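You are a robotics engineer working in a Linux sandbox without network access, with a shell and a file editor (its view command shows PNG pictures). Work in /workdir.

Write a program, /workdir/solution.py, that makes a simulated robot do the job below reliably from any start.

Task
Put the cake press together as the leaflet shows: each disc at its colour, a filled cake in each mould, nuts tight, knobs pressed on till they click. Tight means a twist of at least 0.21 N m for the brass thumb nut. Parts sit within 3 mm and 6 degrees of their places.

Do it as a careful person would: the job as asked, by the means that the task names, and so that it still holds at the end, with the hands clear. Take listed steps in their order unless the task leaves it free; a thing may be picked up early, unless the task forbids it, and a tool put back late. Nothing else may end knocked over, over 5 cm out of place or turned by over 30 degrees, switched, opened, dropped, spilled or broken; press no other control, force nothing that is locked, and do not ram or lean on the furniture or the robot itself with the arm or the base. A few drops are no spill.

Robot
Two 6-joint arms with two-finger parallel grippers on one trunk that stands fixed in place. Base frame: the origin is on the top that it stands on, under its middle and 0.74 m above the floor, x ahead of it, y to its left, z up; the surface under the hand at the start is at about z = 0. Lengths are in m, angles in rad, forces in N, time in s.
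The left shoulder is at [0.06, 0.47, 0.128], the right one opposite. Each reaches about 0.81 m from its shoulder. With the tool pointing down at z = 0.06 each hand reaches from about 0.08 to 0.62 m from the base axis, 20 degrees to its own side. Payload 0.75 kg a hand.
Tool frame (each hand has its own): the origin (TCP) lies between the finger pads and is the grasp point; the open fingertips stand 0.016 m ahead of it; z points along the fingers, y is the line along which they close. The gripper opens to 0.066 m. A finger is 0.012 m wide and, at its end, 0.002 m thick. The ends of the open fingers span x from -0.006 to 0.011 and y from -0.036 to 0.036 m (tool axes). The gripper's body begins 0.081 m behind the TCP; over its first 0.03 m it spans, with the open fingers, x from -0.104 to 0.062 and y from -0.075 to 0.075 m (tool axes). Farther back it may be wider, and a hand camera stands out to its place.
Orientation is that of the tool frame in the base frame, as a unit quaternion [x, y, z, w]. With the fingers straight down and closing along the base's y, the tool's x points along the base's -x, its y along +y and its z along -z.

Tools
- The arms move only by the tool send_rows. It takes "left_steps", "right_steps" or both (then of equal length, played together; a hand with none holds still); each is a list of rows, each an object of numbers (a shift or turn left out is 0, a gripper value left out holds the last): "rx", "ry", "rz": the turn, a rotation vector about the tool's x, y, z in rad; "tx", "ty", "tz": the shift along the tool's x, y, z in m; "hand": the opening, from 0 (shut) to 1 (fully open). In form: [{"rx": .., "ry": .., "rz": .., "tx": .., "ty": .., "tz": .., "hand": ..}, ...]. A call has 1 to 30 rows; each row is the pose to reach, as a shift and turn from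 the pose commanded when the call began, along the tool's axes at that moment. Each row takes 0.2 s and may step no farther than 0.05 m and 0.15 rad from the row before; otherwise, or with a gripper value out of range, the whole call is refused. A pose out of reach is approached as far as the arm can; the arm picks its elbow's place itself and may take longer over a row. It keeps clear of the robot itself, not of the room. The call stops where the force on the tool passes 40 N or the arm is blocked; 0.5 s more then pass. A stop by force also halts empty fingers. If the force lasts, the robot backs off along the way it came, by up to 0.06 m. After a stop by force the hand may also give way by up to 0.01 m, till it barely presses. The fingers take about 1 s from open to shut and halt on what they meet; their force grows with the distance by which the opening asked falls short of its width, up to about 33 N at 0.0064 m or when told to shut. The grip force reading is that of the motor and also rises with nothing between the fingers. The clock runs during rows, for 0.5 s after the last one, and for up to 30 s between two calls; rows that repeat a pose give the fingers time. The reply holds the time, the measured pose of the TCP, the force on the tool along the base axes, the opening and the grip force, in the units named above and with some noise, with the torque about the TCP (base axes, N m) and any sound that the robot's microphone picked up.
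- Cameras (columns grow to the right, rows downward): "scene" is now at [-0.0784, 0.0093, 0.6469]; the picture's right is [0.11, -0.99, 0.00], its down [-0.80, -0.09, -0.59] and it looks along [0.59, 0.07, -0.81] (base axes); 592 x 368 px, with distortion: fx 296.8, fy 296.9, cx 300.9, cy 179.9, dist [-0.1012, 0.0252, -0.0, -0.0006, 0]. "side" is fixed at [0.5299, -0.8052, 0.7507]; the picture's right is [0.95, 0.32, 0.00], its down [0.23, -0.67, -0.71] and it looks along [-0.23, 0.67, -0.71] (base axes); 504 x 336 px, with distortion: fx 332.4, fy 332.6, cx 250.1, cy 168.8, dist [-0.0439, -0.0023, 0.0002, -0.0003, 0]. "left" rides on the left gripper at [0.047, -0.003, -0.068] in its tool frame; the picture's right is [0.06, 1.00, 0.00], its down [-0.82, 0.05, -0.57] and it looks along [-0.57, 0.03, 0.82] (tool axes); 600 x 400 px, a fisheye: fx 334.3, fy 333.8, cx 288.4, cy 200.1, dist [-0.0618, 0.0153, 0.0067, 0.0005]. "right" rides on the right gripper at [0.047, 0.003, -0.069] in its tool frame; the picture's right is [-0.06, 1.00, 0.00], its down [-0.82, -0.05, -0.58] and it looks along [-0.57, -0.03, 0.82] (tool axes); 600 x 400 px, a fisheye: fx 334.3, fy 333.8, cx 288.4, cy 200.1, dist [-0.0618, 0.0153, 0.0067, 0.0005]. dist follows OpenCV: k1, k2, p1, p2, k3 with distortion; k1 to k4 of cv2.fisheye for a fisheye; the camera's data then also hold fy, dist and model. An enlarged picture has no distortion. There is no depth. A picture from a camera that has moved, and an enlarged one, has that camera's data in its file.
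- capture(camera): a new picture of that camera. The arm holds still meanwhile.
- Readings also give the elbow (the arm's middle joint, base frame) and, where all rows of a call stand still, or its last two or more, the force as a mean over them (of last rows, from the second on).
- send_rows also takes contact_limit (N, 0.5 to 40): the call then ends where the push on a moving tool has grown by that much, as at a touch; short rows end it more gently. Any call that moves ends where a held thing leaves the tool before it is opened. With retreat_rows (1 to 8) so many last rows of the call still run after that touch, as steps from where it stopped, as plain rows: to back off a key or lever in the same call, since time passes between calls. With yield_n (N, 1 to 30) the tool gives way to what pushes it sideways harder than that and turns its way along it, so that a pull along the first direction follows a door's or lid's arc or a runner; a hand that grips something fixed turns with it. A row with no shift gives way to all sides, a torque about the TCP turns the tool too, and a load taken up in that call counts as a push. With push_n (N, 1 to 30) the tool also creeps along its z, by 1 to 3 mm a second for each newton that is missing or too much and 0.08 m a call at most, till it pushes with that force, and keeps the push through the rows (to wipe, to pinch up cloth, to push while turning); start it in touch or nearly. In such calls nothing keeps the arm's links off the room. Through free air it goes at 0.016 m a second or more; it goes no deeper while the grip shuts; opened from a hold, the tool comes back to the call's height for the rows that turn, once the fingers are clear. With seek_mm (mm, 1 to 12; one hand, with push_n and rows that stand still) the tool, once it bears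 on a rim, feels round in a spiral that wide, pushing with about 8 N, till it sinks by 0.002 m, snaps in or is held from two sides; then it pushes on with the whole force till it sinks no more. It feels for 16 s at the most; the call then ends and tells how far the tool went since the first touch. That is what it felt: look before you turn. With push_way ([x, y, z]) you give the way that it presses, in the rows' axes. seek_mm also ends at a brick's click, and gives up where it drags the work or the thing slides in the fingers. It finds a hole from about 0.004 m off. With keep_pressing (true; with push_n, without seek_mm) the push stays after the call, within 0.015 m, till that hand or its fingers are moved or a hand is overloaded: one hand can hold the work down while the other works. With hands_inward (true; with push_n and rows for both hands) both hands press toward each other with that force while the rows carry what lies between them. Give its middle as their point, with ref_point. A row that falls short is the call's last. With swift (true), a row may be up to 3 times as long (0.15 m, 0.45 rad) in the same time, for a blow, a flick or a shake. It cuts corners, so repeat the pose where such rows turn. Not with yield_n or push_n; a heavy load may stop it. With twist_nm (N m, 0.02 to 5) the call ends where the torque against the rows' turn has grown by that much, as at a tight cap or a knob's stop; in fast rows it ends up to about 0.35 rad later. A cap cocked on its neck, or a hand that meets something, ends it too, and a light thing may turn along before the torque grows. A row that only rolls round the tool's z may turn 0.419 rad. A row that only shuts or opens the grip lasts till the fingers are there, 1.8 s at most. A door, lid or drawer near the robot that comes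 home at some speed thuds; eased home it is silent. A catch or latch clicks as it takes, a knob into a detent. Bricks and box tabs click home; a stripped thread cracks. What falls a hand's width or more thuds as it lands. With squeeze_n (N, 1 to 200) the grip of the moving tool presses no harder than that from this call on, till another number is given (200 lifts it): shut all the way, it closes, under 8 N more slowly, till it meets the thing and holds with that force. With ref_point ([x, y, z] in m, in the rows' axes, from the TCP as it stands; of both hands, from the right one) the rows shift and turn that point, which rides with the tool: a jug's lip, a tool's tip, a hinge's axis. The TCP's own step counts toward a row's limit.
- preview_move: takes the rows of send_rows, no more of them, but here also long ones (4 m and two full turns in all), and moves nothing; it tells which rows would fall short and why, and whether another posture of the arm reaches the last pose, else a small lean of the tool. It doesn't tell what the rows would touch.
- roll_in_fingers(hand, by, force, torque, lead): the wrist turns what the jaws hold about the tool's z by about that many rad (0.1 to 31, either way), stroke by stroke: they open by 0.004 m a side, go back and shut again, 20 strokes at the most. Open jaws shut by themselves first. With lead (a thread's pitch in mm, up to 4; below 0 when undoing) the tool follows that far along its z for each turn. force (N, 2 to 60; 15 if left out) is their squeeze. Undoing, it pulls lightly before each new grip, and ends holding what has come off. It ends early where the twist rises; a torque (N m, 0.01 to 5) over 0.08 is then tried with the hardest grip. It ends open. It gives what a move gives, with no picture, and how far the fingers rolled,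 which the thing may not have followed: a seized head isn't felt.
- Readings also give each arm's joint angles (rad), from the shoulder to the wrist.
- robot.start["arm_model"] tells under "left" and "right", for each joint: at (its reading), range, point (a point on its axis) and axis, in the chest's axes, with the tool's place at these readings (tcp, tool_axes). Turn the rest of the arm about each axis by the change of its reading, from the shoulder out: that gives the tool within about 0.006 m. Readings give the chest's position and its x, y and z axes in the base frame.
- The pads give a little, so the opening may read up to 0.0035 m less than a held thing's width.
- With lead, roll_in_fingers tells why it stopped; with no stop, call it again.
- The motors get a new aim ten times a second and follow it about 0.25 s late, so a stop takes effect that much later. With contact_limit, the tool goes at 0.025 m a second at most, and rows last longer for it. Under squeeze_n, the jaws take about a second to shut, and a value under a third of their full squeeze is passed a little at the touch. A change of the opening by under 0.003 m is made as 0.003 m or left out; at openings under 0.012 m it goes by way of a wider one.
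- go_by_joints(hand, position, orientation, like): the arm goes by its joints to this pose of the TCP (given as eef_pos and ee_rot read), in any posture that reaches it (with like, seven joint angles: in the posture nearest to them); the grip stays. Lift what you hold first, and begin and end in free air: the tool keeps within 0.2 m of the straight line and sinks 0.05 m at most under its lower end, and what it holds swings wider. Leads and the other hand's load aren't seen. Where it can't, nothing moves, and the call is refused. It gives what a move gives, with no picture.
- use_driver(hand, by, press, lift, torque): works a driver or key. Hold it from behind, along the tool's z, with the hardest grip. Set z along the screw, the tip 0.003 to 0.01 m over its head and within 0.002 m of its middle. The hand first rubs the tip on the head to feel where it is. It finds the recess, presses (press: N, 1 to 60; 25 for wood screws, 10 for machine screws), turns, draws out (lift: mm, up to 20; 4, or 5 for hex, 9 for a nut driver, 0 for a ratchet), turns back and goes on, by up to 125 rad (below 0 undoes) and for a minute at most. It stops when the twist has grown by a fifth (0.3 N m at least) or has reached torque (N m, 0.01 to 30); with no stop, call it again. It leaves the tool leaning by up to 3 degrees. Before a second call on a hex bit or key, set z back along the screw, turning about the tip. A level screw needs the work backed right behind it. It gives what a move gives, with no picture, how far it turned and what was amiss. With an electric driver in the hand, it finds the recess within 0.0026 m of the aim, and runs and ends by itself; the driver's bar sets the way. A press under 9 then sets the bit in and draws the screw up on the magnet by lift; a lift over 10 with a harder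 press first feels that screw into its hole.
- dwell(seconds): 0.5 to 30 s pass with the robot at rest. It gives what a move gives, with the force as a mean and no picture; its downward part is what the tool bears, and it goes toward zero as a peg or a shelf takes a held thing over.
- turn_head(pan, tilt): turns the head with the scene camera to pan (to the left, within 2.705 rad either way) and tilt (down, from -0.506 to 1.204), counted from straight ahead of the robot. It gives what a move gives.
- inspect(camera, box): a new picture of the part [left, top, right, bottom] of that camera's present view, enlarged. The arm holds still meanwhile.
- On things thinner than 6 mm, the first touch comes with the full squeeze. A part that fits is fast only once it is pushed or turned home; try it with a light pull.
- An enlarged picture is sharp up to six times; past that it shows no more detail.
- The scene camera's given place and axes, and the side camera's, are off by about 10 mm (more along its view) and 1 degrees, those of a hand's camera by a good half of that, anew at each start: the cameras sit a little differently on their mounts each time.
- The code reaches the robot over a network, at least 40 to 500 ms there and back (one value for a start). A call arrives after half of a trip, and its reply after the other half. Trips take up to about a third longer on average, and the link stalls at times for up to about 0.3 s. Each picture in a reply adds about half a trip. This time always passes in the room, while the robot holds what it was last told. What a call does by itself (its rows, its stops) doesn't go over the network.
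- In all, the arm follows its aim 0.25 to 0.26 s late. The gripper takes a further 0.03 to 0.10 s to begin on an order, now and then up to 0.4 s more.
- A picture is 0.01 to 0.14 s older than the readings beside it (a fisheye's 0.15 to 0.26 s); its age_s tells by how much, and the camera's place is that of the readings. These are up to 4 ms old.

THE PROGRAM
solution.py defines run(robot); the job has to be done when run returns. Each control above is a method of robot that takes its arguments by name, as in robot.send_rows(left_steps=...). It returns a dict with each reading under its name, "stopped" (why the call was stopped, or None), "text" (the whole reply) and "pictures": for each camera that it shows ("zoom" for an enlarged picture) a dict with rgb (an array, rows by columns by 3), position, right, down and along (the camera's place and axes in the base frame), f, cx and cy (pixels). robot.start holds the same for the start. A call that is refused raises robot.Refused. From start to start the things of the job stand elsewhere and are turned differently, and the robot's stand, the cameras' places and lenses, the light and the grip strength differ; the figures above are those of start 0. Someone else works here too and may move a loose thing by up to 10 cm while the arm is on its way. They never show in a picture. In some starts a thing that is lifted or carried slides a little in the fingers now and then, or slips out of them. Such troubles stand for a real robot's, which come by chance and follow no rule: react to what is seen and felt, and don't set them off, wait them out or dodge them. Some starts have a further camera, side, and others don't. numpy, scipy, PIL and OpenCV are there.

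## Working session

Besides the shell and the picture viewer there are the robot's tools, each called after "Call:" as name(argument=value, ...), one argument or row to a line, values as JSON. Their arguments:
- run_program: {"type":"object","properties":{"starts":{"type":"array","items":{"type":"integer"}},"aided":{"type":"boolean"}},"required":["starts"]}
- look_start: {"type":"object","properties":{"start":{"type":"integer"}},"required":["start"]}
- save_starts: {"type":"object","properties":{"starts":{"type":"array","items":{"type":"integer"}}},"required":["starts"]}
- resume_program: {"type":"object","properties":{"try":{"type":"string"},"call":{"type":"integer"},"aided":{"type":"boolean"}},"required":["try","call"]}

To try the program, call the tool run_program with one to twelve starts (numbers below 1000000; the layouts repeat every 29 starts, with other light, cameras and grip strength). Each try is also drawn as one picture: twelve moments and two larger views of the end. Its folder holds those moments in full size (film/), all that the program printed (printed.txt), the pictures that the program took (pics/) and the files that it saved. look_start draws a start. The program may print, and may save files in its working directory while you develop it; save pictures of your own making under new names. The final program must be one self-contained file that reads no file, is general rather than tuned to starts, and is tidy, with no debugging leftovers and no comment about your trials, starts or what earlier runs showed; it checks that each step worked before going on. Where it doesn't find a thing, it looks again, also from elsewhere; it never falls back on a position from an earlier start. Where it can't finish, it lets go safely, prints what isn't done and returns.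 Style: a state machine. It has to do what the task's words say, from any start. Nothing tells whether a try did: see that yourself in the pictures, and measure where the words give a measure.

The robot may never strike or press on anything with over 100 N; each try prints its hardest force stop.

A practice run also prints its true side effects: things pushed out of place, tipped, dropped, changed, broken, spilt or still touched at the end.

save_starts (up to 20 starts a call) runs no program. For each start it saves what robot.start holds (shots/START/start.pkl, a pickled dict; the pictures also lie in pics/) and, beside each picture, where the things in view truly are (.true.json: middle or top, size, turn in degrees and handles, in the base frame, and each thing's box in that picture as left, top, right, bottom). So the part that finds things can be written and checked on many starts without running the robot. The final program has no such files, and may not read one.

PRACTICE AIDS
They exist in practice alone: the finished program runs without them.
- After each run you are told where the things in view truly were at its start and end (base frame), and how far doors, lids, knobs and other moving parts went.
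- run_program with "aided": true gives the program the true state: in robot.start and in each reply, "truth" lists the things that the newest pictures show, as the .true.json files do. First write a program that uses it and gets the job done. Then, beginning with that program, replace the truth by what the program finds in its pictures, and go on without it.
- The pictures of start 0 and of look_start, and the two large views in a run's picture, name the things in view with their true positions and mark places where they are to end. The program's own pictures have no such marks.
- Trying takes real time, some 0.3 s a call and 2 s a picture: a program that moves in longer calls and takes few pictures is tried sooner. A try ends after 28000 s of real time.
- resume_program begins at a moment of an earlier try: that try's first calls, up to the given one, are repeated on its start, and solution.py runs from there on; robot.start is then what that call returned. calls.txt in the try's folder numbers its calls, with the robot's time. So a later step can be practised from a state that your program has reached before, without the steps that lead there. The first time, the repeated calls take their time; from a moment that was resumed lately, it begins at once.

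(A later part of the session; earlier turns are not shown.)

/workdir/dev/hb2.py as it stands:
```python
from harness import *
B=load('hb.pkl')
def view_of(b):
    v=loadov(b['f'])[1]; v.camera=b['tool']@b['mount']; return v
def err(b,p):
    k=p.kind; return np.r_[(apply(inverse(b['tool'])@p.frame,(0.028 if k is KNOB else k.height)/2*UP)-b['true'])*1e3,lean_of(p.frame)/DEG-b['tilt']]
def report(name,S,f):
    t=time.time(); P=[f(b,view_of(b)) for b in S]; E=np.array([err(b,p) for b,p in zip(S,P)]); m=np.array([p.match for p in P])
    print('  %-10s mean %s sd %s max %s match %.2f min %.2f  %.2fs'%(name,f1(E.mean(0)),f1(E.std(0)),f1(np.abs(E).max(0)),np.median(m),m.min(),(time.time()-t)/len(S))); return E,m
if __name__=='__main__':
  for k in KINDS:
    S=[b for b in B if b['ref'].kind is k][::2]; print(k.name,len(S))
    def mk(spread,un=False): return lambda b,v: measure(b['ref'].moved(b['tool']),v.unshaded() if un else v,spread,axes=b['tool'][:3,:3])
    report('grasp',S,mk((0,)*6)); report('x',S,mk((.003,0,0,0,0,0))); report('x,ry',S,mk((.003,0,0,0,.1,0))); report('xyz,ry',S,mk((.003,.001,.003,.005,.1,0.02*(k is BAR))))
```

```bash
cd /workdir && cat src/70_machine.py
```

```text
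# ---------------------------------------------------------------------------
# The state machine
# ---------------------------------------------------------------------------

State = Enum("State", "CLEAR_VIEW SURVEY CALIBRATE SEARCH CHOOSE APPROACH GRASP CARRY ALIGN LOWER SCREW TIGHTEN "
                      "BRACE_ROD PRESS RELEASE VERIFY LEVEL_CAKE CENTRE_CAKE INSPECT RECOVER GIVE_UP DONE")

HEAD_TILT = 1.09
# Where a hand looks at the plate from to learn its geometry: x, y to its own side, z, pitch, roll.
LOOKOUTS = ((0.28, 0.36, 0.26, 0.0, 0.0), (0.43, 0.30, 0.21, 0.0, 0.25), (0.45, 0.14, 0.20, 0.2, 0.0),
            (0.30, 0.17, 0.27, 0.3, -0.25), (0.14, 0.24, 0.20, 0.0, 0.2), (0.16, 0.06, 0.23, 0.2, -0.2),
            (0.20, -0.03, 0.19, 0.0, 0.0))
JOBS = [(kind, index) for kind in KINDS for index in range(len(kind.places))]
PATIENCE = 6            # setbacks with one part before giving up
PITCH = 0.00125
WRIST_FRICTION = 0.06   # N m of the torque reading that do not reach the nut
TIGHT = 0.21
AIMED_TORQUE = 0.27


def park_pose(arm):
    return pose(DOWNWARD, (0.28, 0.5 * arm.side, 0.288))


class Assembly:
    """Each state is the method of its name, and returns the next state."""

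    def __init__(self, robot):
        self.robot = robot
        self.bench = Bench(robot)
        self.arms = [Arm(robot, hand) for hand in SHOULDERS]
        self.arm = None        # the arm at work; the other one is parked, or braces a rod
        self.job = None        # the kind of part and the index of the place that is being filled
        self.transfer = None
        self.stance = None
        self.brace = None
        self.fastened = False
        self.setbacks = Counter()   # for each job
        self.failures = Counter()   # for each grip, in the present job
        self.nudges = 0
        self.state = State.CLEAR_VIEW

    def step(self):
        try:
            self.state = getattr(self, self.state.name.lower())()
        except (Setback, self.robot.Refused) as trouble:
            print(f"Setback in {self.state.name}: {trouble}")
            self.setbacks[self.job] += 1
            if self.transfer:
                self.failures[self.transfer.lean, self.transfer.pick.arm] += 1
            self.state = State.RECOVER if self.setbacks[self.job] < PATIENCE + 3 else State.GIVE_UP

    # -- Helpers -------------------------------------------------------------

    def travel(self, arm, goal):
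        hands = [Thing(GRIPPER, other.tool) for other in self.arms if other is not arm]
        arm.relax()
        arm.follow(plan_way(arm, goal, self.bench.things + hands))

    def use(self, arm):
        """Parks the arm at work, unless it is this one."""
        if self.arm not in (arm, None):
            self.travel(self.arm, park_pose(self.arm))
        self.arm = arm

    def lookouts(self):
        """Takes the arm at work round the plate, and yields a picture from each side."""
        arm = self.arm
        for x, y, z, pitch, roll in LOOKOUTS:
            place = np.array([x, y * arm.side, z])
            way = self.bench.plate.place - place
            turn = Rotation.from_euler("ZYX", (np.arctan2(way[1], way[0]), pitch, roll * arm.side))
            self.travel(arm, pose(turn.as_matrix() @ DOWNWARD, place))
            yield arm.look()

    def find_part(self):
        """Measures the part that is to be taken, and moves the stance with it."""
        part, long = self.transfer.part, self.transfer.part.kind is BAR
        trials = twists(x=span(0.008, 0.001), y=span(0.008, 0.001))
        if long:
            trials = twists(x=span(0.008, 0.001), y=span(0.12, 0.002), rz=span(3 * DEG, DEG))
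        seen = measure(part, self.arm.look(), (0.01, 0.01 + 0.1 * long, 0.0005, 0, 0, 0.1 * long), self.bench.things,
                       part.frame[:3, :3], trials=trials, tries=1 + 2 * long)
        if seen.match < 0.4 or length(seen.place - part.place) > 0.015:
            self.bench.loose.remove(part)
            raise Setback(f"the {part.kind.name} is not where it was")
        self.stance = replace(self.stance, way=seen.frame @ inverse(part.frame) @ self.stance.way)
        part.frame = seen.frame

    def find_held(self, view):
        """Measures how the part sits in the fingers."""
        arm, kind, tool = self.arm, self.arm.held.kind, self.arm.tool
        if not arm.grips(kind.width):
            raise Setback(f"the {kind.name} has slipped out of the fingers")
        spread = (0.005, 0.0005, 0.005, 0.005, 0.1 * (kind is not NUT), 0.02 * (kind is BAR))
        part = measure(arm.held.moved(tool), view, (0.003, 0, 0, 0, 0, 0) if kind is CAKE else spread,
                       axes=tool[:3, :3], trials=twists(x=span(0.004, 0.0005), z=span(0.004, 0.001)))
        if part.match > 0.4:
            arm.held = part.moved(inverse(tool))
        elif self.transfer.final:
            raise Setback(f"the {kind.name} is not in the fingers as it was")

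    def find_plate(self, arm, view, landmarks=()):
        """Corrects the arm's geometry here by how the plate and other landmarks lie in the picture."""
        others = self.bench.things + ([arm.held.moved(arm.tool)] if arm.held else [])
        spread = (0.002, 0.002, 0.001, 0.001, 0.001, 0.003)
        motion, match, _ = register([self.bench.plate, *landmarks], view, pose(place=view.camera[:3, 3]), spread,
                                    others, twists(x=span(0.003, 0.001), y=span(0.003, 0.001)))
        if match > 0.4:
            arm.drift = inverse(motion) @ arm.drift
            view.camera = inverse(motion) @ view.camera

    def tool_over(self, seat, height):
        """The tool's pose that holds the part upright at a height over its seat."""
        part = self.arm.tool @ self.arm.held.frame
        yaw = yaw_of(part)
        if self.arm.held.kind is BAR:
            yaw = yaw_of(seat) + np.pi * round((yaw - yaw_of(seat)) / np.pi)
        return upright(*seat[:2, 3], seat[2, 3] + height, yaw) @ inverse(self.arm.held.frame)

    def receiver(self):
        """The seated part that the held one has to go onto, if there is one."""
        kind, index = self.job
        below = {MOULD: DISC, CAKE: MOULD, PLUNGER: MOULD}.get(kind)
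        return self.bench.seated.get((below, index)) if self.transfer.final else None

    def find_receiver(self, view):
        receiver = self.receiver()
        if receiver:
            others = self.bench.things + [self.arm.held.moved(self.arm.tool)]
            seen = measure(receiver, view, (0.001, 0.001, 0, 0, 0, 0), others,
                           trials=twists(x=span(0.002, 0.0005), y=span(0.002, 0.0005)))
            if seen.match > 0.6 and length(seen.place[:2] - self.transfer.goal[:2, 3]) < 0.0025:
                receiver.frame = seen.frame

    def aim_point(self):
        """Where the held part has to go."""
        goal, receiver = self.transfer.goal.copy(), self.receiver()
        if receiver:
            goal[:2, 3] = receiver.place[:2]
        return goal

    def fingertips_at(self, place):
        """The tool's pose, turned as in the present stance, that has the fingertips at a place."""
        return pose(self.stance.tool[:3, :3], place) @ pose(place=-TIP_MIDDLE)

    def hand_over(self):
        """Notes that the held part now rests where it is."""
        part = self.transfer.part = replace(self.arm.held.moved(self.arm.tool), shape=self.arm.held.kind.shape)
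        self.bench.loose.append(part)
        self.arm.held = None

    def regrip_nut(self, forward=0.0):
        """Lets go of the nut, rolls the wrist back and centres on it. Returns its height over its seat."""
        arm, nut, seat = self.arm, self.transfer.part, self.transfer.goal
        arm.open(NUT.width + 0.01)
        arm.roll(arm.limits[0, 5] + 0.03 - arm.joints[5], 0.4)
        nut.frame = upright(*seat[:2, 3], nut.place[2])
        seen = measure(nut, arm.look(), (0.001, 0.001, 0.01, 0, 0, 0), trials=twists(z=span(0.005, 0.0005)))
        if seen.match < 0.35:
            raise Setback("the nut does not sit straight on its stud")
        nut.frame = seen.frame
        arm.settle(upright(*nut.place, yaw_of(arm.tool) + np.pi) @ upright(forward, 0) @ grip_on(NUT, 0), 0.8 * MM, 3)
        return nut.place[2] - seat[2, 3]

    def withdraw_brace(self):
        if self.brace:
            arm = self.brace.arm
            arm.relax()
            arm.open(self.brace.opening)
            nearest = length(self.brace.way[:, :3, 3] - arm.tool[:3, 3]).argmin()
            arm.follow(arm.joints_for(self.brace.way[nearest:]))
            self.travel(arm, park_pose(arm))
            self.brace = None

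    # -- States --------------------------------------------------------------

    def clear_view(self):
        for arm in self.arms:
            arm.read(self.robot.go_by_joints(hand=arm.hand, position=park_pose(arm)[:3, 3].tolist(),
                                             orientation=[0, 1, 0, 0]))
        self.robot.turn_head(pan=0.0, tilt=HEAD_TILT)
        return State.SURVEY

    def survey(self):
        bench = self.bench
        first = bench.plate is None
        self.use(None)
        plan = bench.overview()
        bench.loose = [part for part in bench.loose if bench.confirms(plan, part)]
        if first:
            bench.read_marks(plan)
            bench.find_leaflet(plan)
        bench.take_stock(plan)
        if first:
            bench.find_tray()
        return State.CALIBRATE

    def calibrate(self):
        for arm in self.arms[::-1]:
            if len(arm.geometry.sightings) >= 5:
                continue
            self.use(arm)
            pictures = []
            for opening in (0.02, FULL_OPENING):
                arm.open(opening)
                pictures.append((arm.capture(), arm.opening))
            arm.geometry.learn_mount(pictures)
            for view in self.lookouts():
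                limit = (9 if len(arm.geometry.sightings) < 1 else 3) * DEG
                trials = twists(rx=span(limit, 0.5 * DEG), ry=span(limit, 0.5 * DEG),
                                rz=span(limit / 2, 1.5 * DEG), z=span(limit / 12, 0.012))
                landmarks = [self.bench.plate, *self.bench.loose]
                motion, match, covariance = register(landmarks, view, view.camera, [0.02] * 3 + [0.1] * 3,
                                                     self.bench.things, trials, 3, 3)
                if match > 0.5:
                    arm.geometry.learn(arm.readings, inverse(motion) @ view.camera, covariance)
            if len(arm.geometry.sightings) < 5:
                raise Setback(f"the {arm.hand} hand's camera did not make out the table")
        return State.SEARCH

    def search(self):
        """Looks with the hands for whatever the head has not found."""
        for arm in self.arms:
            if not self.bench.complete:
                self.use(arm)
                for view in itertools.chain([arm.look()], self.lookouts()):
                    self.bench.take_stock(from_above([view]))
                    if self.bench.complete:
                        break
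        return State.CHOOSE

    def choose(self):
        bench = self.bench
        jobs = [job for job in JOBS if job not in bench.seated]
        if not jobs:
            return State.INSPECT
        kind, index = self.job = jobs[0]
        if self.setbacks[self.job] >= PATIENCE:
            return State.GIVE_UP
        parts = [part for part in bench.loose if part.kind is kind]
        if kind is DISC:
            parts = [part for part in parts
                     if np.argmin([hue_gap(part.colour, mark) for mark in bench.marks]) == index]
        for arm in self.arms:
            arm.drift = np.eye(4)
        self.fastened = False
        self.transfer = parts and plan_transfer(self.arms, bench, parts, index, self.failures)
        if not self.transfer:
            raise Setback(f"no {kind.name} can be taken")
        return State.APPROACH

    def approach(self):
        self.stance = self.transfer.pick
        self.use(self.stance.arm)
        self.arm.open(self.stance.opening)
        self.travel(self.arm, self.stance.gate)
        if perched(self.transfer.part, self.transfer.goal):
            return State.VERIFY
        self.find_part()
        self.arm.settle(shifted(self.stance.gate, (0.005 - HOVER) * UP), 1.2 * MM)
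        self.find_part()
        return State.GRASP

    def grasp(self):
        arm, part = self.arm, self.transfer.part
        arm.settle(self.stance.tool, 0.8 * MM)
        if part.kind is CAKE:
            arm.pinch(CAKE_GRIP)
        else:
            arm.shut(200)
        if not arm.grips(part.kind.width):
            raise Setback(f"the fingers missed the {part.kind.name}")
        self.bench.loose.remove(part)
        if part.kind is CAKE:
            part = replace(part, shape=HELD_CAKE, frame=upright(*part.place, yaw_of(arm.tool)))
        arm.held = part.moved(inverse(arm.tool))
        arm.held.frame[1, 3] = 0
        arm.move_straight(shifted(arm.tool, 0.015 * UP))
        return State.CARRY

    def carry(self):
        arm, transfer = self.arm, self.transfer
        self.find_held(arm.look())
        stance = place_stance(arm, arm.held.kind, transfer.goal, transfer.final, inverse(arm.held.frame),
                              with_brace(self.bench.things, transfer.brace))
        if stance is None:
            raise Setback(f"the {arm.held.kind.name} cannot be set down as it is held")
        self.stance = stance
        self.travel(arm, stance.gate)
        return State.ALIGN

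    def align(self):
        arm, kind, final = self.arm, self.arm.held.kind, self.transfer.final
        for _ in range(1 + final):
            view = arm.look()
            if final:
                self.find_plate(arm, view)
            self.find_held(view)
            self.find_receiver(view)
            arm.settle(self.tool_over(self.aim_point(), (kind.entry - kind.seat) * final + 0.003),
                       (0.5 if final else 2) * MM)
        return State.LOWER

    def lower(self):
        arm, kind, final = self.arm, self.arm.held.kind, self.transfer.final
        goal = self.tool_over(self.aim_point(), (kind.fall + kind.perch) * final - 0.001)
        arm.move_straight(goal)
        if arm.tool[2, 3] - goal[2, 3] > 0.003:
            arm.settle(goal, 1.5 * MM, 3)
        if arm.tool[2, 3] - goal[2, 3] > 0.003:
            raise Setback(f"the {kind.name} does not go down into its place")
        self.hand_over()
        return State.SCREW if kind is NUT and final else State.RELEASE

    def screw(self):
        """Runs the nut down stroke by stroke till it meets the bar."""
        arm = self.arm
        height = NUT.perch if arm.grips(NUT.width) else self.regrip_nut()
        for _ in range(16):
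            near = height < PITCH + 0.0006
            arm.shut(200 if near else 12)
            angle = min(arm.limits[1, 5] - 0.03 - arm.joints[5], 4.4 if near else 6)
            reply = arm.roll(angle, 0.15 if near else 0.4, 0.8 * PITCH * angle / (2 * np.pi), twist_nm=0.07)
            if near and reply["stopped"]:
                return State.TIGHTEN
            height = self.regrip_nut()
        raise Setback("the nut does not run down")

    def tighten(self):
        """Twists on in small steps till the wrist reads enough torque, or the fingers slip round."""
        arm = self.arm
        self.regrip_nut(PAD[0])
        arm.shut(200)
        joints, torques, reached = arm.joints, [0.0, 0.0], 0.0
        while reached < AIMED_TORQUE and len(torques) < 50:
            joints[5] += 0.018
            torques.append(arm.send([arm.aim(joints, 0)] * 2)[arm.hand + "_moment"][2] - WRIST_FRICTION)
            reached = max(reached, np.mean(torques[-3:]))
        if reached < TIGHT + 0.02:
            raise Setback("the nut is not tight yet")
        self.fastened = True
        return State.RELEASE

    def brace_rod(self):
        """The other hand clamps the rod and rests on the bar, so that the push stays off the cake."""
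        stance = self.brace = self.transfer.brace
        arm = stance.arm
        arm.open(stance.opening)
        self.travel(arm, stance.gate)
        arm.follow(arm.joints_for(stance.way[:1:-1]))
        self.find_plate(arm, arm.look(), self.bench.seated.values())
        arm.move_straight(stance.way[1])
        arm.settle(stance.tool, 1.0 * MM)
        arm.sink_till_touch(0.008)
        arm.shut(200)
        if not arm.grips(PLUNGER.width):
            raise Setback("the fingers missed the plunger's rod")
        return State.PRESS

    def press(self):
        """Bears down on the knob with the fingertips, harder and harder, till it is heard to snap on."""
        arm, knob = self.arm, self.transfer.part
        top = self.fingertips_at(knob.place + KNOB.height * UP)
        arm.open(0.013)
        arm.settle(shifted(top, 0.005 * UP), 0.6 * MM)
        arm.move_straight(top)
        start = arm.tool
        for force in range(5, 34, 2):
            reply = arm.push(start, -force * UP)
            self.fastened = any(sound in reply["text"] for sound in ("snap", "click"))
            if self.fastened or arm.tool[2, 3] < start[2, 3] - 0.0055:
                break
        arm.move_straight(shifted(top, 0.015 * UP))
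        self.withdraw_brace()
        if not self.fastened:
            raise Setback("the knob did not click")
        return State.RELEASE

    def release(self):
        arm, part = self.arm, self.transfer.part
        arm.open(self.stance.opening)
        arm.follow(climb(arm, arm.tool, part.place[2] + part.kind.height + TIP + 0.015))
        return State.VERIFY

    def verify(self):
        part, goal, final = self.transfer.part, self.transfer.goal, self.transfer.final
        kind, view = part.kind, self.arm.look()
        perch = kind.perch * (final and not self.fastened)
        if final:
            self.find_plate(self.arm, view)
        part.frame = upright(*part.place[:2], goal[2, 3] + perch / 2, yaw_of(part.frame))
        tilt = 0.02 * (kind in (PLUNGER, BAR))
        if kind is CAKE and final:
            seen = cake_in(self.receiver(), view)
        else:
            spread = (0.003, 0.003, 0.002 * final, tilt, tilt, 0.02 * (kind is BAR))
            trials = twists(x=span(0.004, 0.001), y=span(0.004, 0.001), z=span(perch / 2, 0.001))
            seen = measure(part, view, spread, self.bench.things, trials=trials, tries=2)
        if seen.match < 0.35:
            self.bench.loose.remove(part)
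            raise Setback(f"the {kind.name} is not where it was put")
        part.frame = seen.frame
        if not final:
            return State.CHOOSE
        error = part.place - goal[:3, 3]
        if kind is CAKE and length(error) > 0.002 and self.nudges < 3:
            self.nudges += 1
            return State.LEVEL_CAKE if self.nudges == 1 and length(error) > 0.003 else State.CENTRE_CAKE
        if length(error[:2]) > 0.004 * kind.shape.roughness or error[2] > perch + 0.003:
            raise Setback(f"the {kind.name} does not sit in its place")
        if perch:
            return State.SCREW if kind is NUT else State.BRACE_ROD
        self.bench.loose.remove(part)
        self.bench.seated[self.job] = part
        self.failures, self.nudges = Counter(), 0
        return State.CHOOSE

    def level_cake(self):
        """A cake that hangs askew in its mould looks off centre: the fingertips press that side down."""
        arm, cake, seat = self.arm, self.transfer.part, self.transfer.goal[:3, 3]
        top = self.fingertips_at(seat + 0.012 * unit(cake.place - seat) + (CAKE.height + 0.002) * UP)
        arm.open(0)
        for height in (0.025, 0, 0.025):
            arm.move_straight(shifted(top, height * UP))
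        arm.move_straight(self.fingertips_at(seat + 0.065 * UP))
        arm.open(self.stance.opening)
        return State.VERIFY

    def centre_cake(self):
        """Takes the mould, which has some play on its disc, and pushes the cake to the middle with it."""
        arm, cake, mould, seat = self.arm, self.transfer.part, self.receiver(), self.transfer.goal[:3, 3]
        stance = pick_stance(arm, mould, self.transfer.lean,
                             [thing for thing in self.bench.things if thing not in (cake, mould)])
        if stance:
            arm.open(stance.opening)
            self.travel(arm, stance.gate)
            arm.settle(stance.tool, 0.8 * MM)
            arm.shut(200)
            arm.move_straight(shifted(stance.tool, 0.003 * UP))
            arm.push(arm.tool, 1.5 * unit(seat - cake.place))
            shift = (seat - mould.place) * (1, 1, 0)
            mould.frame = shifted(mould.frame, shift)
            arm.settle(shifted(stance.tool, shift), 0.8 * MM, 2)
            arm.open(stance.opening)
            arm.move_straight(stance.gate)
        return State.VERIFY

    def inspect(self):
        """A last look at the whole press, with the hands clear."""
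        self.use(None)
        plan = self.bench.overview()
        for (kind, index), part in self.bench.seated.items():
            if kind not in (DISC, CAKE) and not self.bench.confirms(plan, part):
                print(f"Not confirmed by the last look: {kind.name} {index + 1}")
        return State.DONE

    def recover(self):
        """Tries again with a part that is still held, puts it back, or clears the hands for a new look."""
        arm = self.arm
        self.withdraw_brace()
        if arm is None:
            return State.SURVEY
        arm.relax()
        if arm.held and arm.grips(arm.held.kind.width):
            if self.setbacks[self.job] % 2 == 0 or self.setbacks[self.job] >= PATIENCE:
                self.transfer = replace(self.transfer, goal=self.transfer.part.frame, final=False, brace=None)
            return State.CARRY
        arm.held = None
        if self.stance:
            arm.open(self.stance.opening)
        return State.SURVEY

    def give_up(self):
        """Sets down what is held, clears the hands and tells what is not done."""
        for arm in self.arms:
            with suppress(Setback, self.robot.Refused):
                if arm.held:
                    arm.sink_till_touch()
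                    arm.open(self.stance.opening)
                    arm.held = None
        for clear in (self.withdraw_brace, partial(self.use, None)):
            with suppress(Setback, self.robot.Refused):
                clear()
        print("Not done:", ", ".join(f"{kind.name} {index + 1}" for kind, index in JOBS
                                     if (kind, index) not in self.bench.seated))
        return State.DONE


def run(robot):
    assembly = Assembly(robot)
    while assembly.state is not State.DONE:
        assembly.step()
```

```bash
cd /workdir && cat dev/wrapper.py dev/harness.py dev/lib.py dev/ed.py dev/script.py; ls dev; nproc; free -g
```

```text
import sys; sys.path.insert(0,'/workdir/dev')
from harness import *
def run(robot):
    ck=open('/workdir/dev/resume.txt').read().split()
    A,spy=begin(robot,glob.glob(rundir(ck[0])+'/ck/%s*'%ck[1])[0] if ck and robot.start.get('clock',1)>0 else None)
    exec(open('/workdir/dev/script.py').read(),dict(globals(),A=A,spy=spy))
"""Development wrapper: log.txt, overlays (ov/), checkpoints (ck/NCALL_STATE.pkl)."""
import sys; sys.path.insert(0,'/workdir/dev')
import lib,io,traceback
from lib import *
CONST={k:v for k,v in vars(lib).items() if isinstance(v,(Kind,Shape))}
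CONST.update({k.name+'.shape':k.shape for k in KINDS})
class P(pickle.Pickler):
    def persistent_id(s,o):
        if isinstance(o,Spy): return 'robot'
        if isinstance(o,lib.State): return 'State.'+o.name
        for k,v in CONST.items():
            if v is o: return k
class U(pickle.Unpickler):
    robot=None
    def persistent_load(s,k): return s.robot if k=='robot' else lib.State[k[6:]] if k.startswith('State.') else CONST[k]
def save(o,f): P(open(f,'wb')).dump(o)
def load(f,robot=None): u=U(open(f,'rb')); u.robot=robot; return u.load()
LOGF=None
def log(*a):
    print(*a,file=LOGF or sys.stdout,flush=True)
def f1(v): return '['+' '.join('%.1f'%x for x in np.ravel(v))+']'
KNOWN=('stops so far','clock','left_','right_','chest','head pan','left joints','right joints')
class Spy:
    def __init__(s,robot,n=0): s.r=robot; s.n=n; s.start=robot.start; s.Refused=robot.Refused; s.clock=0; s.truth=None; s.replies=[]
    def __getattr__(s,name):
        def call(**kw):
            r=getattr(s.r,name)(**kw); s.n+=name!='preview_move'; s.clock=r.get('clock',s.clock); s.last=r
            if r.get('truth') and r.get('pictures'): s.truth=r['truth']
            s.replies.append((s.n,name,kw,{k:v for k,v in r.items() if k!='pictures'}))
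            if name not in('capture','inspect'):
                x=[l for l in r['text'].split('\n') if l.strip() and not l.startswith(KNOWN)]
                if x: log('    #%d %s:'%(s.n,name),' / '.join(x)[:600])
            return r
        return call
_reg=lib.register; NOV=[0]
def register(things,view,pivot,spread,others=(),trials=None,blur=2.0,tries=1):
    r=_reg(things,view,pivot,spread,others,trials,blur,tries)
    if view.size[0]<1000 and LOGF and not QUIET[0]:
        NOV[0]+=1; t=things[0]; name=t.kind.name if t.kind else 'plate' if len(things)==1 else 'all'
        log('    ov%d %s %s m=%.2f'%(NOV[0],sys._getframe(2 if sys._getframe(1).f_code.co_name=='measure' else 1).f_code.co_name,name,r[1]),f1(difference(inverse(pivot)@r[0]@pivot,np.eye(4))*1000))
        cv2.imwrite('ov/%d.jpg'%NOV[0],overlay(things,view,r[0],others))
        v=object.__new__(View); v.__dict__.update(view.__dict__,_directions={},rgb=view.rgb.astype(np.float16))
        save((things,v,pivot,spread,others,trials,blur,tries),'ov/%d.pkl'%NOV[0])
    return r
QUIET=[False]
def loadov(f):
    a=list(load(f)); a[1].rgb=a[1].rgb.astype(np.float32); return a
def overlay(things,view,motion,others,sc=1):
    mv=[t.moved(motion) for t in things]; oth=[o for o in others if o not in things]
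    e=np.vstack([visible_edges(t,view,mv+oth) for t in mv])
    return draw(view,[Outline(view,e[:,:3],e[:,3:],lambda x:inverse(view.camera))],0,sc)
lib.register=register
def begin(robot,ck=None):
    global LOGF
    LOGF=open('log.txt','w'); os.makedirs('ov',exist_ok=True); os.makedirs('ck',exist_ok=True)
    if ck:
        spy=Spy(robot,int(os.path.basename(ck).split('_')[0])); A,spy.start=load(ck,spy)
        for a in A.arms: a.__dict__.setdefault('squeeze',0)
        for k,v in dict(failures=Counter(),nudges=0).items(): A.__dict__.setdefault(k,v)
        if A.transfer: A.transfer.__dict__.setdefault('lean',0.0)
    else: spy=Spy(robot); A=Assembly(spy)
    return A,spy
def go(A,spy,until=lambda A:False):
    try:
        while A.state is not State.DONE and not until(A):
            st=A.state; slim={'pictures':{'scene':spy.start['pictures']['scene']}}
            save((A,slim),'ck/%04d_%s.pkl'%(spy.n,st.name)); t=time.process_time(); n=spy.n
            so=sys.stdout; sys.stdout=buf=io.StringIO()
            try: A.step()
            finally: sys.stdout=so
            if buf.getvalue(): print(buf.getvalue(),end=''); log('!!',buf.getvalue().strip())
            x=''
            if st is State.CHOOSE and A.state is State.APPROACH:
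                T=A.transfer; x='%s %d %s %s from %s lean %.0f cost %.1f'%(A.job[0].name,A.job[1],T.pick.arm.hand,'final' if T.final else 'to '+f1(T.goal[:2,3]*1000),f1(T.part.place*1000),180-lean_of(T.pick.tool)/DEG,T.cost)
            elif A.arm and A.arm.held: x='w=%.1f part-goal %s'%(A.arm.opening*1000,f1(((A.arm.tool@A.arm.held.frame)[:3,3]-A.transfer.goal[:3,3])*1000))
            elif st is State.VERIFY: x='part-goal %s tilt %.1f'%(f1((A.transfer.part.place-A.transfer.goal[:3,3])*1000),lean_of(A.transfer.part.frame)/DEG)+' '+truth_near(spy,A.job[0].name,A.transfer.goal[:3,3]+A.job[0].height/2*UP)
            log('%s%s #%d t=%.0f cpu=%.1f'%('' if st is State.CHOOSE else '  ',st.name,n,spy.clock,time.process_time()-t),x)
        save((A,{'pictures':{'scene':spy.start['pictures']['scene']}}),'ck/%04d_END.pkl'%spy.n)
    except Exception: log(traceback.format_exc()); print(traceback.format_exc()[-600:])
    pickle.dump(spy.replies,open('replies.pkl','wb'))
def rundir(n): return sorted(glob.glob('/workdir/runs/%s*'%n.rstrip('/')))[0]
def picture(run,n):
    f=[f for f in glob.glob(rundir(run)+'/pics/%03d_*.json'%n) if 'true' not in f][0]
    d=json.load(open(f)); d['rgb']=cv2.imread(f[:-4]+'png')[...,::-1]; return d
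def replies(run): return {n:(name,kw,r) for n,name,kw,r in pickle.load(open(rundir(run)+'/replies.pkl','rb'))}
class Replay:
    """Feeds the zoom pictures of a run, from call n on."""
    def __init__(s,run,n=0):
        s.run=run; s.ns=sorted(int(os.path.basename(f).split('_')[0]) for f in glob.glob(rundir(run)+'/pics/*zoom*.png')); s.ns=[k for k in s.ns if k>n]
        s.start={'pictures':{'scene':dict(json.load(open('/workdir/start0/pics/000_scene.json')),rgb=np.zeros((368,592,3)))}}
    def inspect(s,**kw): return {'pictures':{'zoom':picture(s.run,s.ns.pop(0))}}
def showplan(plan,things,out='/workdir/view/a.png',sc=1):
    im=overlay(things,plan,np.eye(4),[]); cv2.imwrite(out,cv2.resize(im,None,fx=sc,fy=sc,interpolation=cv2.INTER_AREA))
def truth_near(spy,name,near):
    T=spy.truth['things'] if isinstance(spy.truth,dict) else spy.truth or []
    c=sorted([t for t in T if name in t['name']],key=lambda t:length(np.array(t['centre'])-near))
    return 'TRUE %s tilt %s'%(f1((np.array(c[0]['centre'])-near)*1000),c[0]['tilt']) if c else ''
import glob,pickle,json,sys,os,time
for _f in sorted(glob.glob('/workdir/src/*.py')): exec(compile(open(_f).read(),_f,'exec'))
np.set_printoptions(precision=2,suppress=True,linewidth=200)
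def draw(view,outs,x,sc=2):
    im=cv2.resize(np.clip(view.rgb,0,255).astype(np.uint8)[...,::-1],None,fx=sc,fy=sc,interpolation=cv2.INTER_CUBIC)
    for o in outs:
        if o.view is not view or not len(o.points): continue
        for p,m in zip(o.pixels(x),o.matched(x)):
            cv2.circle(im,tuple(np.round(((p+.5)*sc-.5)*8).astype(int).tolist()),7,(0,255,0) if m else (0,0,255),-1,cv2.LINE_AA,3)
    return im
def tile(ims,cols,out='/workdir/view/a.png'):
    h=max(i.shape[0] for i in ims); w=max(i.shape[1] for i in ims); rows=-(-len(ims)//cols)
    M=np.zeros((rows*h,cols*w,3),np.uint8)
    for k,i in enumerate(ims): M[k//cols*h:k//cols*h+i.shape[0],k%cols*w:k%cols*w+i.shape[1]]=i
    cv2.imwrite(out,M)
import glob
def sub(n, old, new):
    path=glob.glob('/workdir/src/%s*'%n)[0]
    s=open(path).read(); assert s.count(old)==1,(path,old[:70],s.count(old)); open(path,'w').write(s.replace(old,new))
def between(n, a, b, new):
    """replace from the start of a up to (not including) b"""
    path=glob.glob('/workdir/src/%s*'%n)[0]
    s=open(path).read(); assert s.count(a)==1,(path,a,s.count(a)); i=s.index(a); j=s.index(b,i+len(a)) if b else len(s); open(path,'w').write(s[:i]+new+s[j:])
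V=[]
for arm in A.arms:
    A.use(arm)
    for x,y,z,pitch in ((-.0,.17,.17,0.3),(.12,.13,.19,0.3),(0.03,.14,.22,.7),(.15,.06,.2,0.)):
        place=np.array([x,y*arm.side,z]); turn=Rotation.from_euler("ZYX",(np.arctan2(-place[1],-place[0]),-pitch,0))
        try: A.travel(arm,pose(turn.as_matrix()@DOWNWARD,place)); V.append(arm.look())
        except Exception as e: print(e)
save(V,'V.pkl')
__pycache__
al.py
br1.py
cake1.py
cake2.py
cake3.py
cake4.py
cake5.py
cal1.pkl
cal1.py
cal2.py
cal3.py
cam004.npy
cg.py
crop.py
ct.py
dims.pkl
dims.py
dims1.py
dims2.py
ed.py
fric1.py
fric2.py
gr.py
grip1.py
grip2.py
harness.py
hb.pkl
hb.py
hb2.py
hb3.py
kin.py
lib.py
montage.py
mos1.py
mv.pkl
mv.py
mv2.py
mv3.py
mv4.py
oct1.pkl
oct1.py
ov.py
pole.py
rd.py
resume.txt
script.py
show.py
side1.pkl
side1.py
side2.py
sl.py
sum.py
sur1.py
sur1b.py
t.py
tile.py
tr.py
wrapper.py
2
               total        used        free      shared  buff/cache   available
Mem:               3           0           3           0           0           3
Swap:              0           0           0
```

```bash
cd /workdir/dev && cat hb.py hb3.py sum.py rd.py; cp -r ../src ../src_030
```

```text
"""benchmark of held parts: (name, ov file, tool, held at grasp, true centre in tool frame, true tilt)"""
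from harness import *
import re
B=[]
for d in sorted(glob.glob('/workdir/runs/030*')):
    run=os.path.basename(d); R=replies(run); ovs=[]; fresh=False
    for l in open(d+'/log.txt'):
        w=l.split()
        if len(w)>1 and w[1]=='find_held': ovs.append(int(w[0][2:]))
        if w[0]=='GRASP': fresh=True
        if w[0] in('CARRY','ALIGN'):
            n0=int(w[1][1:]); A,_=load('%s/ck/%04d_%s.pkl'%(d,n0,w[0])); a=A.arm; k=a.held.kind
            if fresh: ref=a.held; fresh=False
            n=n0
            for o in ovs:
                n+=1
                while R[n][0]!='capture': a.read(R[n][2]); n+=1
                a.drift=np.eye(4); tool=a.tool; c=apply(ref.frame,(0.028 if k is KNOB else k.height)/2*UP)
                T=R[n][2]['truth']; T=T['things'] if isinstance(T,dict) else T
                P=A.bench.plate.place; off=np.array([round(P[0]/.05)*.05,round((P[1]-.015)/.05)*.05+.015,0])-P
                t=sorted([(apply(inverse(tool),np.array(t['centre'])-off),t['tilt']) for t in T if k.name in t['name']],key=lambda x:length(x[0]-c))
                if k is NUT and '21' not in run: t=[(c,lean_of(tool@ref.frame)/DEG)]
                if t and length(t[0][0]-c)<.012: B.append(dict(name='%s:%d'%(run[9:],o),f='%s/ov/%d.pkl'%(d,o),tool=tool,mount=a.geometry.mount,ref=ref,true=t[0][0],tilt=t[0][1]))
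            ovs=[]
save(B,'hb.pkl'); print(Counter(b['ref'].kind.name for b in B))
from hb2 import *
def held(part,v,axes,gain=0.1):
    k=part.kind; yaw=0.02*(k is BAR)
    steady=measure(part,v,(.003,.001*(k is BAR),0,0,0,yaw),axes=axes)
    spread=(.005,.0005,.005,.005,.1*(k is not NUT),yaw)
    c=[measure(part,v,spread,axes=axes),measure(part,v,spread,axes=axes,trials=twists(x=span(.005,.0005),z=span(.008,.001)+.006),tries=3)]
    best=steady
    for p in c:
        if p.match>best.match+gain: best=p
    return best
for k in KINDS:
    S=[b for b in B if b['ref'].kind is k][::3]; print(k.name,len(S))
    for nm,tw in(('none',(0,0,0,0,0,0)),('z3',(0,0,-.003,0,0,0)),('x2z8',(.002,0,-.008,0,0,0))):
        report(nm,S,lambda b,v:held(b['ref'].moved(b['tool']@nudged(np.eye(4),np.array(tw))),v,b['tool'][:3,:3]))
import sys,glob,re
for d in sorted(glob.glob('/workdir/runs/%s'%sys.argv[1]+'*'*('start' not in sys.argv[1]))):
    out=[];cur=d.split('/')[-1]
    for l in open(d+'/log.txt'):
        l=l.rstrip(); w=l.split()
        if not w: continue
        if l.startswith('CHOOSE'):
            out.append(cur); m=re.search(r'cpu=\S+ (\w+ \d \w)\w+ (\w+).*lean (\S+) cost (\S+)',l)
            cur='%s %s'%(w[1],'%s%s l%s c%s:'%(m[1],'' if m[2]=='final' else ' RELAY',m[3],m[4]) if m else 'CHOOSE')
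        elif w[0].startswith('ov'):
            m=float(w[3][2:])
            if m<.5: cur+=' %s:%s%.2f'%(w[0],w[1].replace('find_','')[:4],m)
        elif w[0] in('GRASP',) and len(w)>4: cur+=' '+w[4]
        elif w[0]=='VERIFY': cur+=' '+w[2]+' '+' '.join(w[5:])
        elif w[0].isupper() and w[0] in('APPROACH','GRASP','CARRY','LOWER','RELEASE','ALIGN','CALIBRATE','RECOVER'): pass
        elif w[0].isupper(): cur+=' '+w[0]+w[1]
        elif 'out of reach' in l: cur+='' if cur.endswith('OOR') else ' '+w[0]+('body' if 'body' in l else '')+'OOR'
        elif 'torque grew' in l: pass
        elif w[0][0]=='#' and 'left the tool' in l and 'heard' not in l: cur+=' '+w[0]+'LEFT'
        elif l.endswith('heard: snap'): cur+=' snap'
        elif w[0]=='!!': cur+='\n   '+l[:110].replace('Setback in ','')
        else: cur+='\n      '+l.strip()[:int(sys.argv[3]) if len(sys.argv)>3 else 230]
    out.append(cur); print('\n'.join(out[int(sys.argv[2]) if len(sys.argv)>2 else 0:]))
import sys; sys.path.insert(0,'/workdir/dev')
from harness import *
run,a0,b0=sys.argv[1],int(sys.argv[2]),int(sys.argv[3]); R=replies(run)
cks=sorted(glob.glob(rundir(run)+'/ck/*'),key=os.path.getmtime); last=None
for n in range(a0,b0+1):
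    if n not in R or 'left_eef_pos' not in R[n][2]: continue
    ck=[f for f in cks if int(os.path.basename(f)[:4])<n][-1]
    if ck!=last: A,_=load(ck); last=ck; print(os.path.basename(ck))
    name,kw,r=R[n]; h=kw.get('hand') or ('left' if 'left_steps' in kw else 'right'); a=[x for x in A.arms if x.hand==h][0]; a.read(r)
    x=difference(a.tool@a.held.frame,A.transfer.goal)[:3] if a.held else difference(a.tool,(A.stance if a is A.arm or not A.transfer.brace else A.transfer.brace).tool)[:3]
    print(n,name[:4],len(kw.get(h+'_steps',[])),h[0],'t%.0f'%r['clock'],f1(x*1000),'w%.1f'%(r[h+'_gripper_width']*1000),'g%.0f'%r[h+'_gripper_force'],'F',f1(r.get(h+'_mean force',r[h+'_contact_force'])),'Mz',r[h+'_moment'][2],'roll %.2f'%a.readings[5])
```

```bash
cd /workdir/dev && grep -n "CHOOSE.*knob 0" ../runs/030_start5/log.txt; awk '/CHOOSE.*knob 0/{f=1} f' ../runs/030_start5/log.txt | cut -c1-170 | head -90
```

```text
426:CHOOSE #815 t=1587 cpu=0.2 knob 0 left final from [139.6 84.6 -0.0] lean 0 cost 0.2
CHOOSE #815 t=1587 cpu=0.2 knob 0 left final from [139.6 84.6 -0.0] lean 0 cost 0.2
    ov214 find_part knob m=0.70 [-0.3 -0.5 -0.1 0.0 -0.0 0.0]
    ov215 find_part knob m=0.72 [0.1 -0.0 -0.3 0.0 -0.0 0.0]
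  APPROACH #815 t=1620 cpu=0.3 
  GRASP #826 t=1631 cpu=0.0 w=30.6 part-goal [-159.9 37.0 -141.7]
    ov216 find_held knob m=0.68 [-0.6 -0.0 -0.2 0.2 -4.0 0.0]
  CARRY #831 t=1638 cpu=0.2 w=30.6 part-goal [-0.0 -0.6 23.8]
    ov217 find_plate plate m=0.88 [-0.3 -0.4 0.2 -0.1 0.0 -0.1]
    ov218 find_held knob m=0.71 [0.1 -0.0 -0.1 -0.1 2.4 -0.0]
    ov219 find_plate plate m=0.88 [-0.3 0.4 -0.1 0.1 0.0 -0.4]
    ov220 find_held knob m=0.68 [-0.1 -0.0 0.1 0.0 -2.7 0.0]
  ALIGN #834 t=1649 cpu=0.2 w=30.6 part-goal [0.0 -0.1 16.1]
  LOWER #842 t=1651 cpu=0.0 
  RELEASE #843 t=1655 cpu=0.0 
    ov221 find_plate plate m=0.94 [0.1 0.1 0.1 0.0 0.0 0.0]
    ov222 verify knob m=0.70 [-0.2 -0.0 0.8 0.0 0.0 -0.0]
  VERIFY #845 t=1655 cpu=0.1 part-goal [0.1 -0.2 1.8] tilt 0.0 TRUE [0.7 -0.1 3.5] tilt 0
    ov223 find_plate all m=0.65 [1.3 -1.6 -1.5 -0.8 0.2 0.2]
  BRACE_ROD #846 t=1684 cpu=0.3 
    #867 send_rows: heard: snap
  PRESS #857 t=1721 cpu=0.2 
  RELEASE #874 t=1724 cpu=0.0 
    ov224 find_plate plate m=0.94 [0.1 0.1 -0.2 0.1 -0.0 0.7]
    ov225 verify knob m=0.66 [0.1 -1.3 0.6 0.0 -0.0 -0.0]
  VERIFY #876 t=1724 cpu=0.1 part-goal [0.1 -1.4 0.6] tilt 0.0 TRUE [0.7 -1.1 1.5] tilt 0
CHOOSE #877 t=1724 cpu=0.4 knob 1 left final from [127.8 156.5 -0.0] lean 10 cost 3.5
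    ov226 find_part knob m=0.62 [-0.3 -0.3 -0.6 0.0 0.0 0.0]
    ov227 find_part knob m=0.78 [-0.0 -0.5 -0.1 0.0 0.0 -0.0]
  APPROACH #877 t=1736 cpu=0.2 
  GRASP #883 t=1743 cpu=0.0 w=30.6 part-goal [-172.6 192.7 -142.6]
    ov228 find_held knob m=0.72 [0.3 0.0 -0.6 0.4 7.7 -0.0]
  CARRY #886 t=1752 cpu=0.2 w=30.6 part-goal [-0.5 -0.3 22.7]
    ov229 find_plate plate m=0.92 [-0.2 -0.2 0.0 -0.0 0.0 -0.4]
    ov230 find_held knob m=0.68 [0.1 0.0 -0.0 -0.2 2.2 0.0]
    ov231 find_plate plate m=0.90 [-0.0 -0.5 0.1 -0.0 0.0 -0.3]
    ov232 find_held knob m=0.69 [-0.1 0.0 0.1 0.1 -1.0 -0.0]
  ALIGN #889 t=1759 cpu=0.2 w=30.6 part-goal [-0.1 -0.2 15.8]
  LOWER #894 t=1762 cpu=0.0 
  RELEASE #895 t=1766 cpu=0.0 
    ov233 find_plate plate m=0.88 [0.0 0.3 -0.0 0.0 -0.0 -0.4]
    ov234 verify knob m=0.72 [0.5 -0.0 1.1 0.0 -0.0 0.0]
  VERIFY #897 t=1766 cpu=0.1 part-goal [1.2 -0.1 2.1] tilt 0.0 TRUE [1.6 -0.1 3.5] tilt 0
    ov235 find_plate all m=0.69 [-0.5 -0.6 -1.1 -4.5 0.2 -2.8]
  BRACE_ROD #898 t=1796 cpu=0.3 
    #921 send_rows: heard: snap
  PRESS #910 t=1836 cpu=0.2 
  RELEASE #928 t=1840 cpu=0.0 
    ov236 find_plate plate m=0.91 [-0.1 -0.1 0.0 -0.0 0.0 -0.8]
    ov237 verify knob m=0.71 [0.4 -0.3 1.2 0.0 -0.0 0.0]
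  VERIFY #930 t=1840 cpu=0.1 part-goal [1.6 -0.4 1.2] tilt 0.0 TRUE [1.6 -1.1 1.5] tilt 0
CHOOSE #931 t=1840 cpu=1.0 knob 2 left to [120.0 -60.0] from [97.5 225.5 -0.0] lean 0 cost 4.5
    ov238 find_part knob m=0.62 [-0.4 -0.1 -0.3 0.0 0.0 -0.0]
    ov239 find_part knob m=0.76 [0.1 -0.6 -0.4 0.0 0.0 -0.0]
  APPROACH #931 t=1854 cpu=0.3 
  GRASP #937 t=1861 cpu=0.0 w=30.9 part-goal [-22.3 284.5 14.3]
    ov240 find_held knob m=0.67 [0.1 0.1 -0.0 0.3 3.6 0.0]
  CARRY #940 t=1869 cpu=0.3 w=30.9 part-goal [0.8 0.1 25.4]
    ov241 find_held knob m=0.74 [0.0 -0.0 0.0 0.2 1.6 -0.0]
  ALIGN #943 t=1871 cpu=0.1 w=30.9 part-goal [-0.4 0.5 2.4]
  LOWER #945 t=1873 cpu=0.0 
  RELEASE #946 t=1877 cpu=0.0 
    ov242 verify knob m=0.75 [0.0 0.1 0.0 -0.0 -0.0 -0.0]
  VERIFY #948 t=1877 cpu=0.1 part-goal [-0.1 -1.2 0.0] tilt 0.0 TRUE [-0.0 -1.0 1.5] tilt 0
CHOOSE #949 t=1877 cpu=0.2 knob 2 right final from [119.9 -61.2 0.0] lean 0 cost 0.4
    ov243 find_part knob m=0.67 [0.6 0.4 0.1 0.0 -0.0 -0.0]
    ov244 find_part knob m=0.71 [-0.4 0.1 -0.2 -0.0 -0.0 0.0]
  APPROACH #949 t=1905 cpu=0.4 
  GRASP #959 t=1912 cpu=0.0 w=30.7 part-goal [-179.3 55.6 -142.2]
    ov245 find_held knob m=0.70 [-0.4 -0.2 -0.2 -0.2 6.4 -0.0]
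  CARRY #962 t=1918 cpu=0.2 w=30.7 part-goal [-1.3 0.0 24.9]
    ov246 find_plate plate m=0.90 [-0.2 0.4 0.1 0.0 0.0 -0.2]
    ov247 find_held knob m=0.71 [0.1 0.0 -0.1 -0.2 0.3 0.0]
    ov248 find_plate plate m=0.92 [0.1 -0.1 0.1 -0.0 -0.0 -0.5]
    ov249 find_held knob m=0.67 [-0.2 0.0 0.1 -0.1 -3.2 0.0]
  ALIGN #965 t=1922 cpu=0.2 w=30.7 part-goal [0.1 0.5 15.7]
  LOWER #969 t=1925 cpu=0.0 
  RELEASE #970 t=1929 cpu=0.0 
    ov250 find_plate plate m=0.88 [-1.4 -1.1 -0.4 -0.2 0.1 -1.5]
    ov251 verify knob m=0.66 [0.9 1.0 1.0 -0.0 -0.0 0.0]
  VERIFY #972 t=1929 cpu=0.1 part-goal [0.9 1.6 2.0] tilt 0.0 TRUE [1.5 0.9 3.5] tilt 0
    ov252 find_plate all m=0.68 [0.9 -0.0 0.1 -1.3 -0.0 -1.2]
  BRACE_ROD #973 t=1961 cpu=0.3 
    #992 send_rows: heard: snap
  PRESS #986 t=1993 cpu=0.2 
  RELEASE #999 t=1996 cpu=0.0 
    ov253 find_plate plate m=0.94 [1.4 1.1 0.2 0.1 -0.1 -0.5]
    ov254 verify knob m=0.68 [-0.9 -0.4 1.0 0.0 -0.0 0.0]
  VERIFY #1001 t=1996 cpu=0.1 part-goal [-0.0 1.2 1.0] tilt 0.0 TRUE [0.5 0.9 2.5] tilt 0
CHOOSE #1002 t=1996 cpu=0.0 
  INSPECT #1002 t=2007 cpu=1.8 
```

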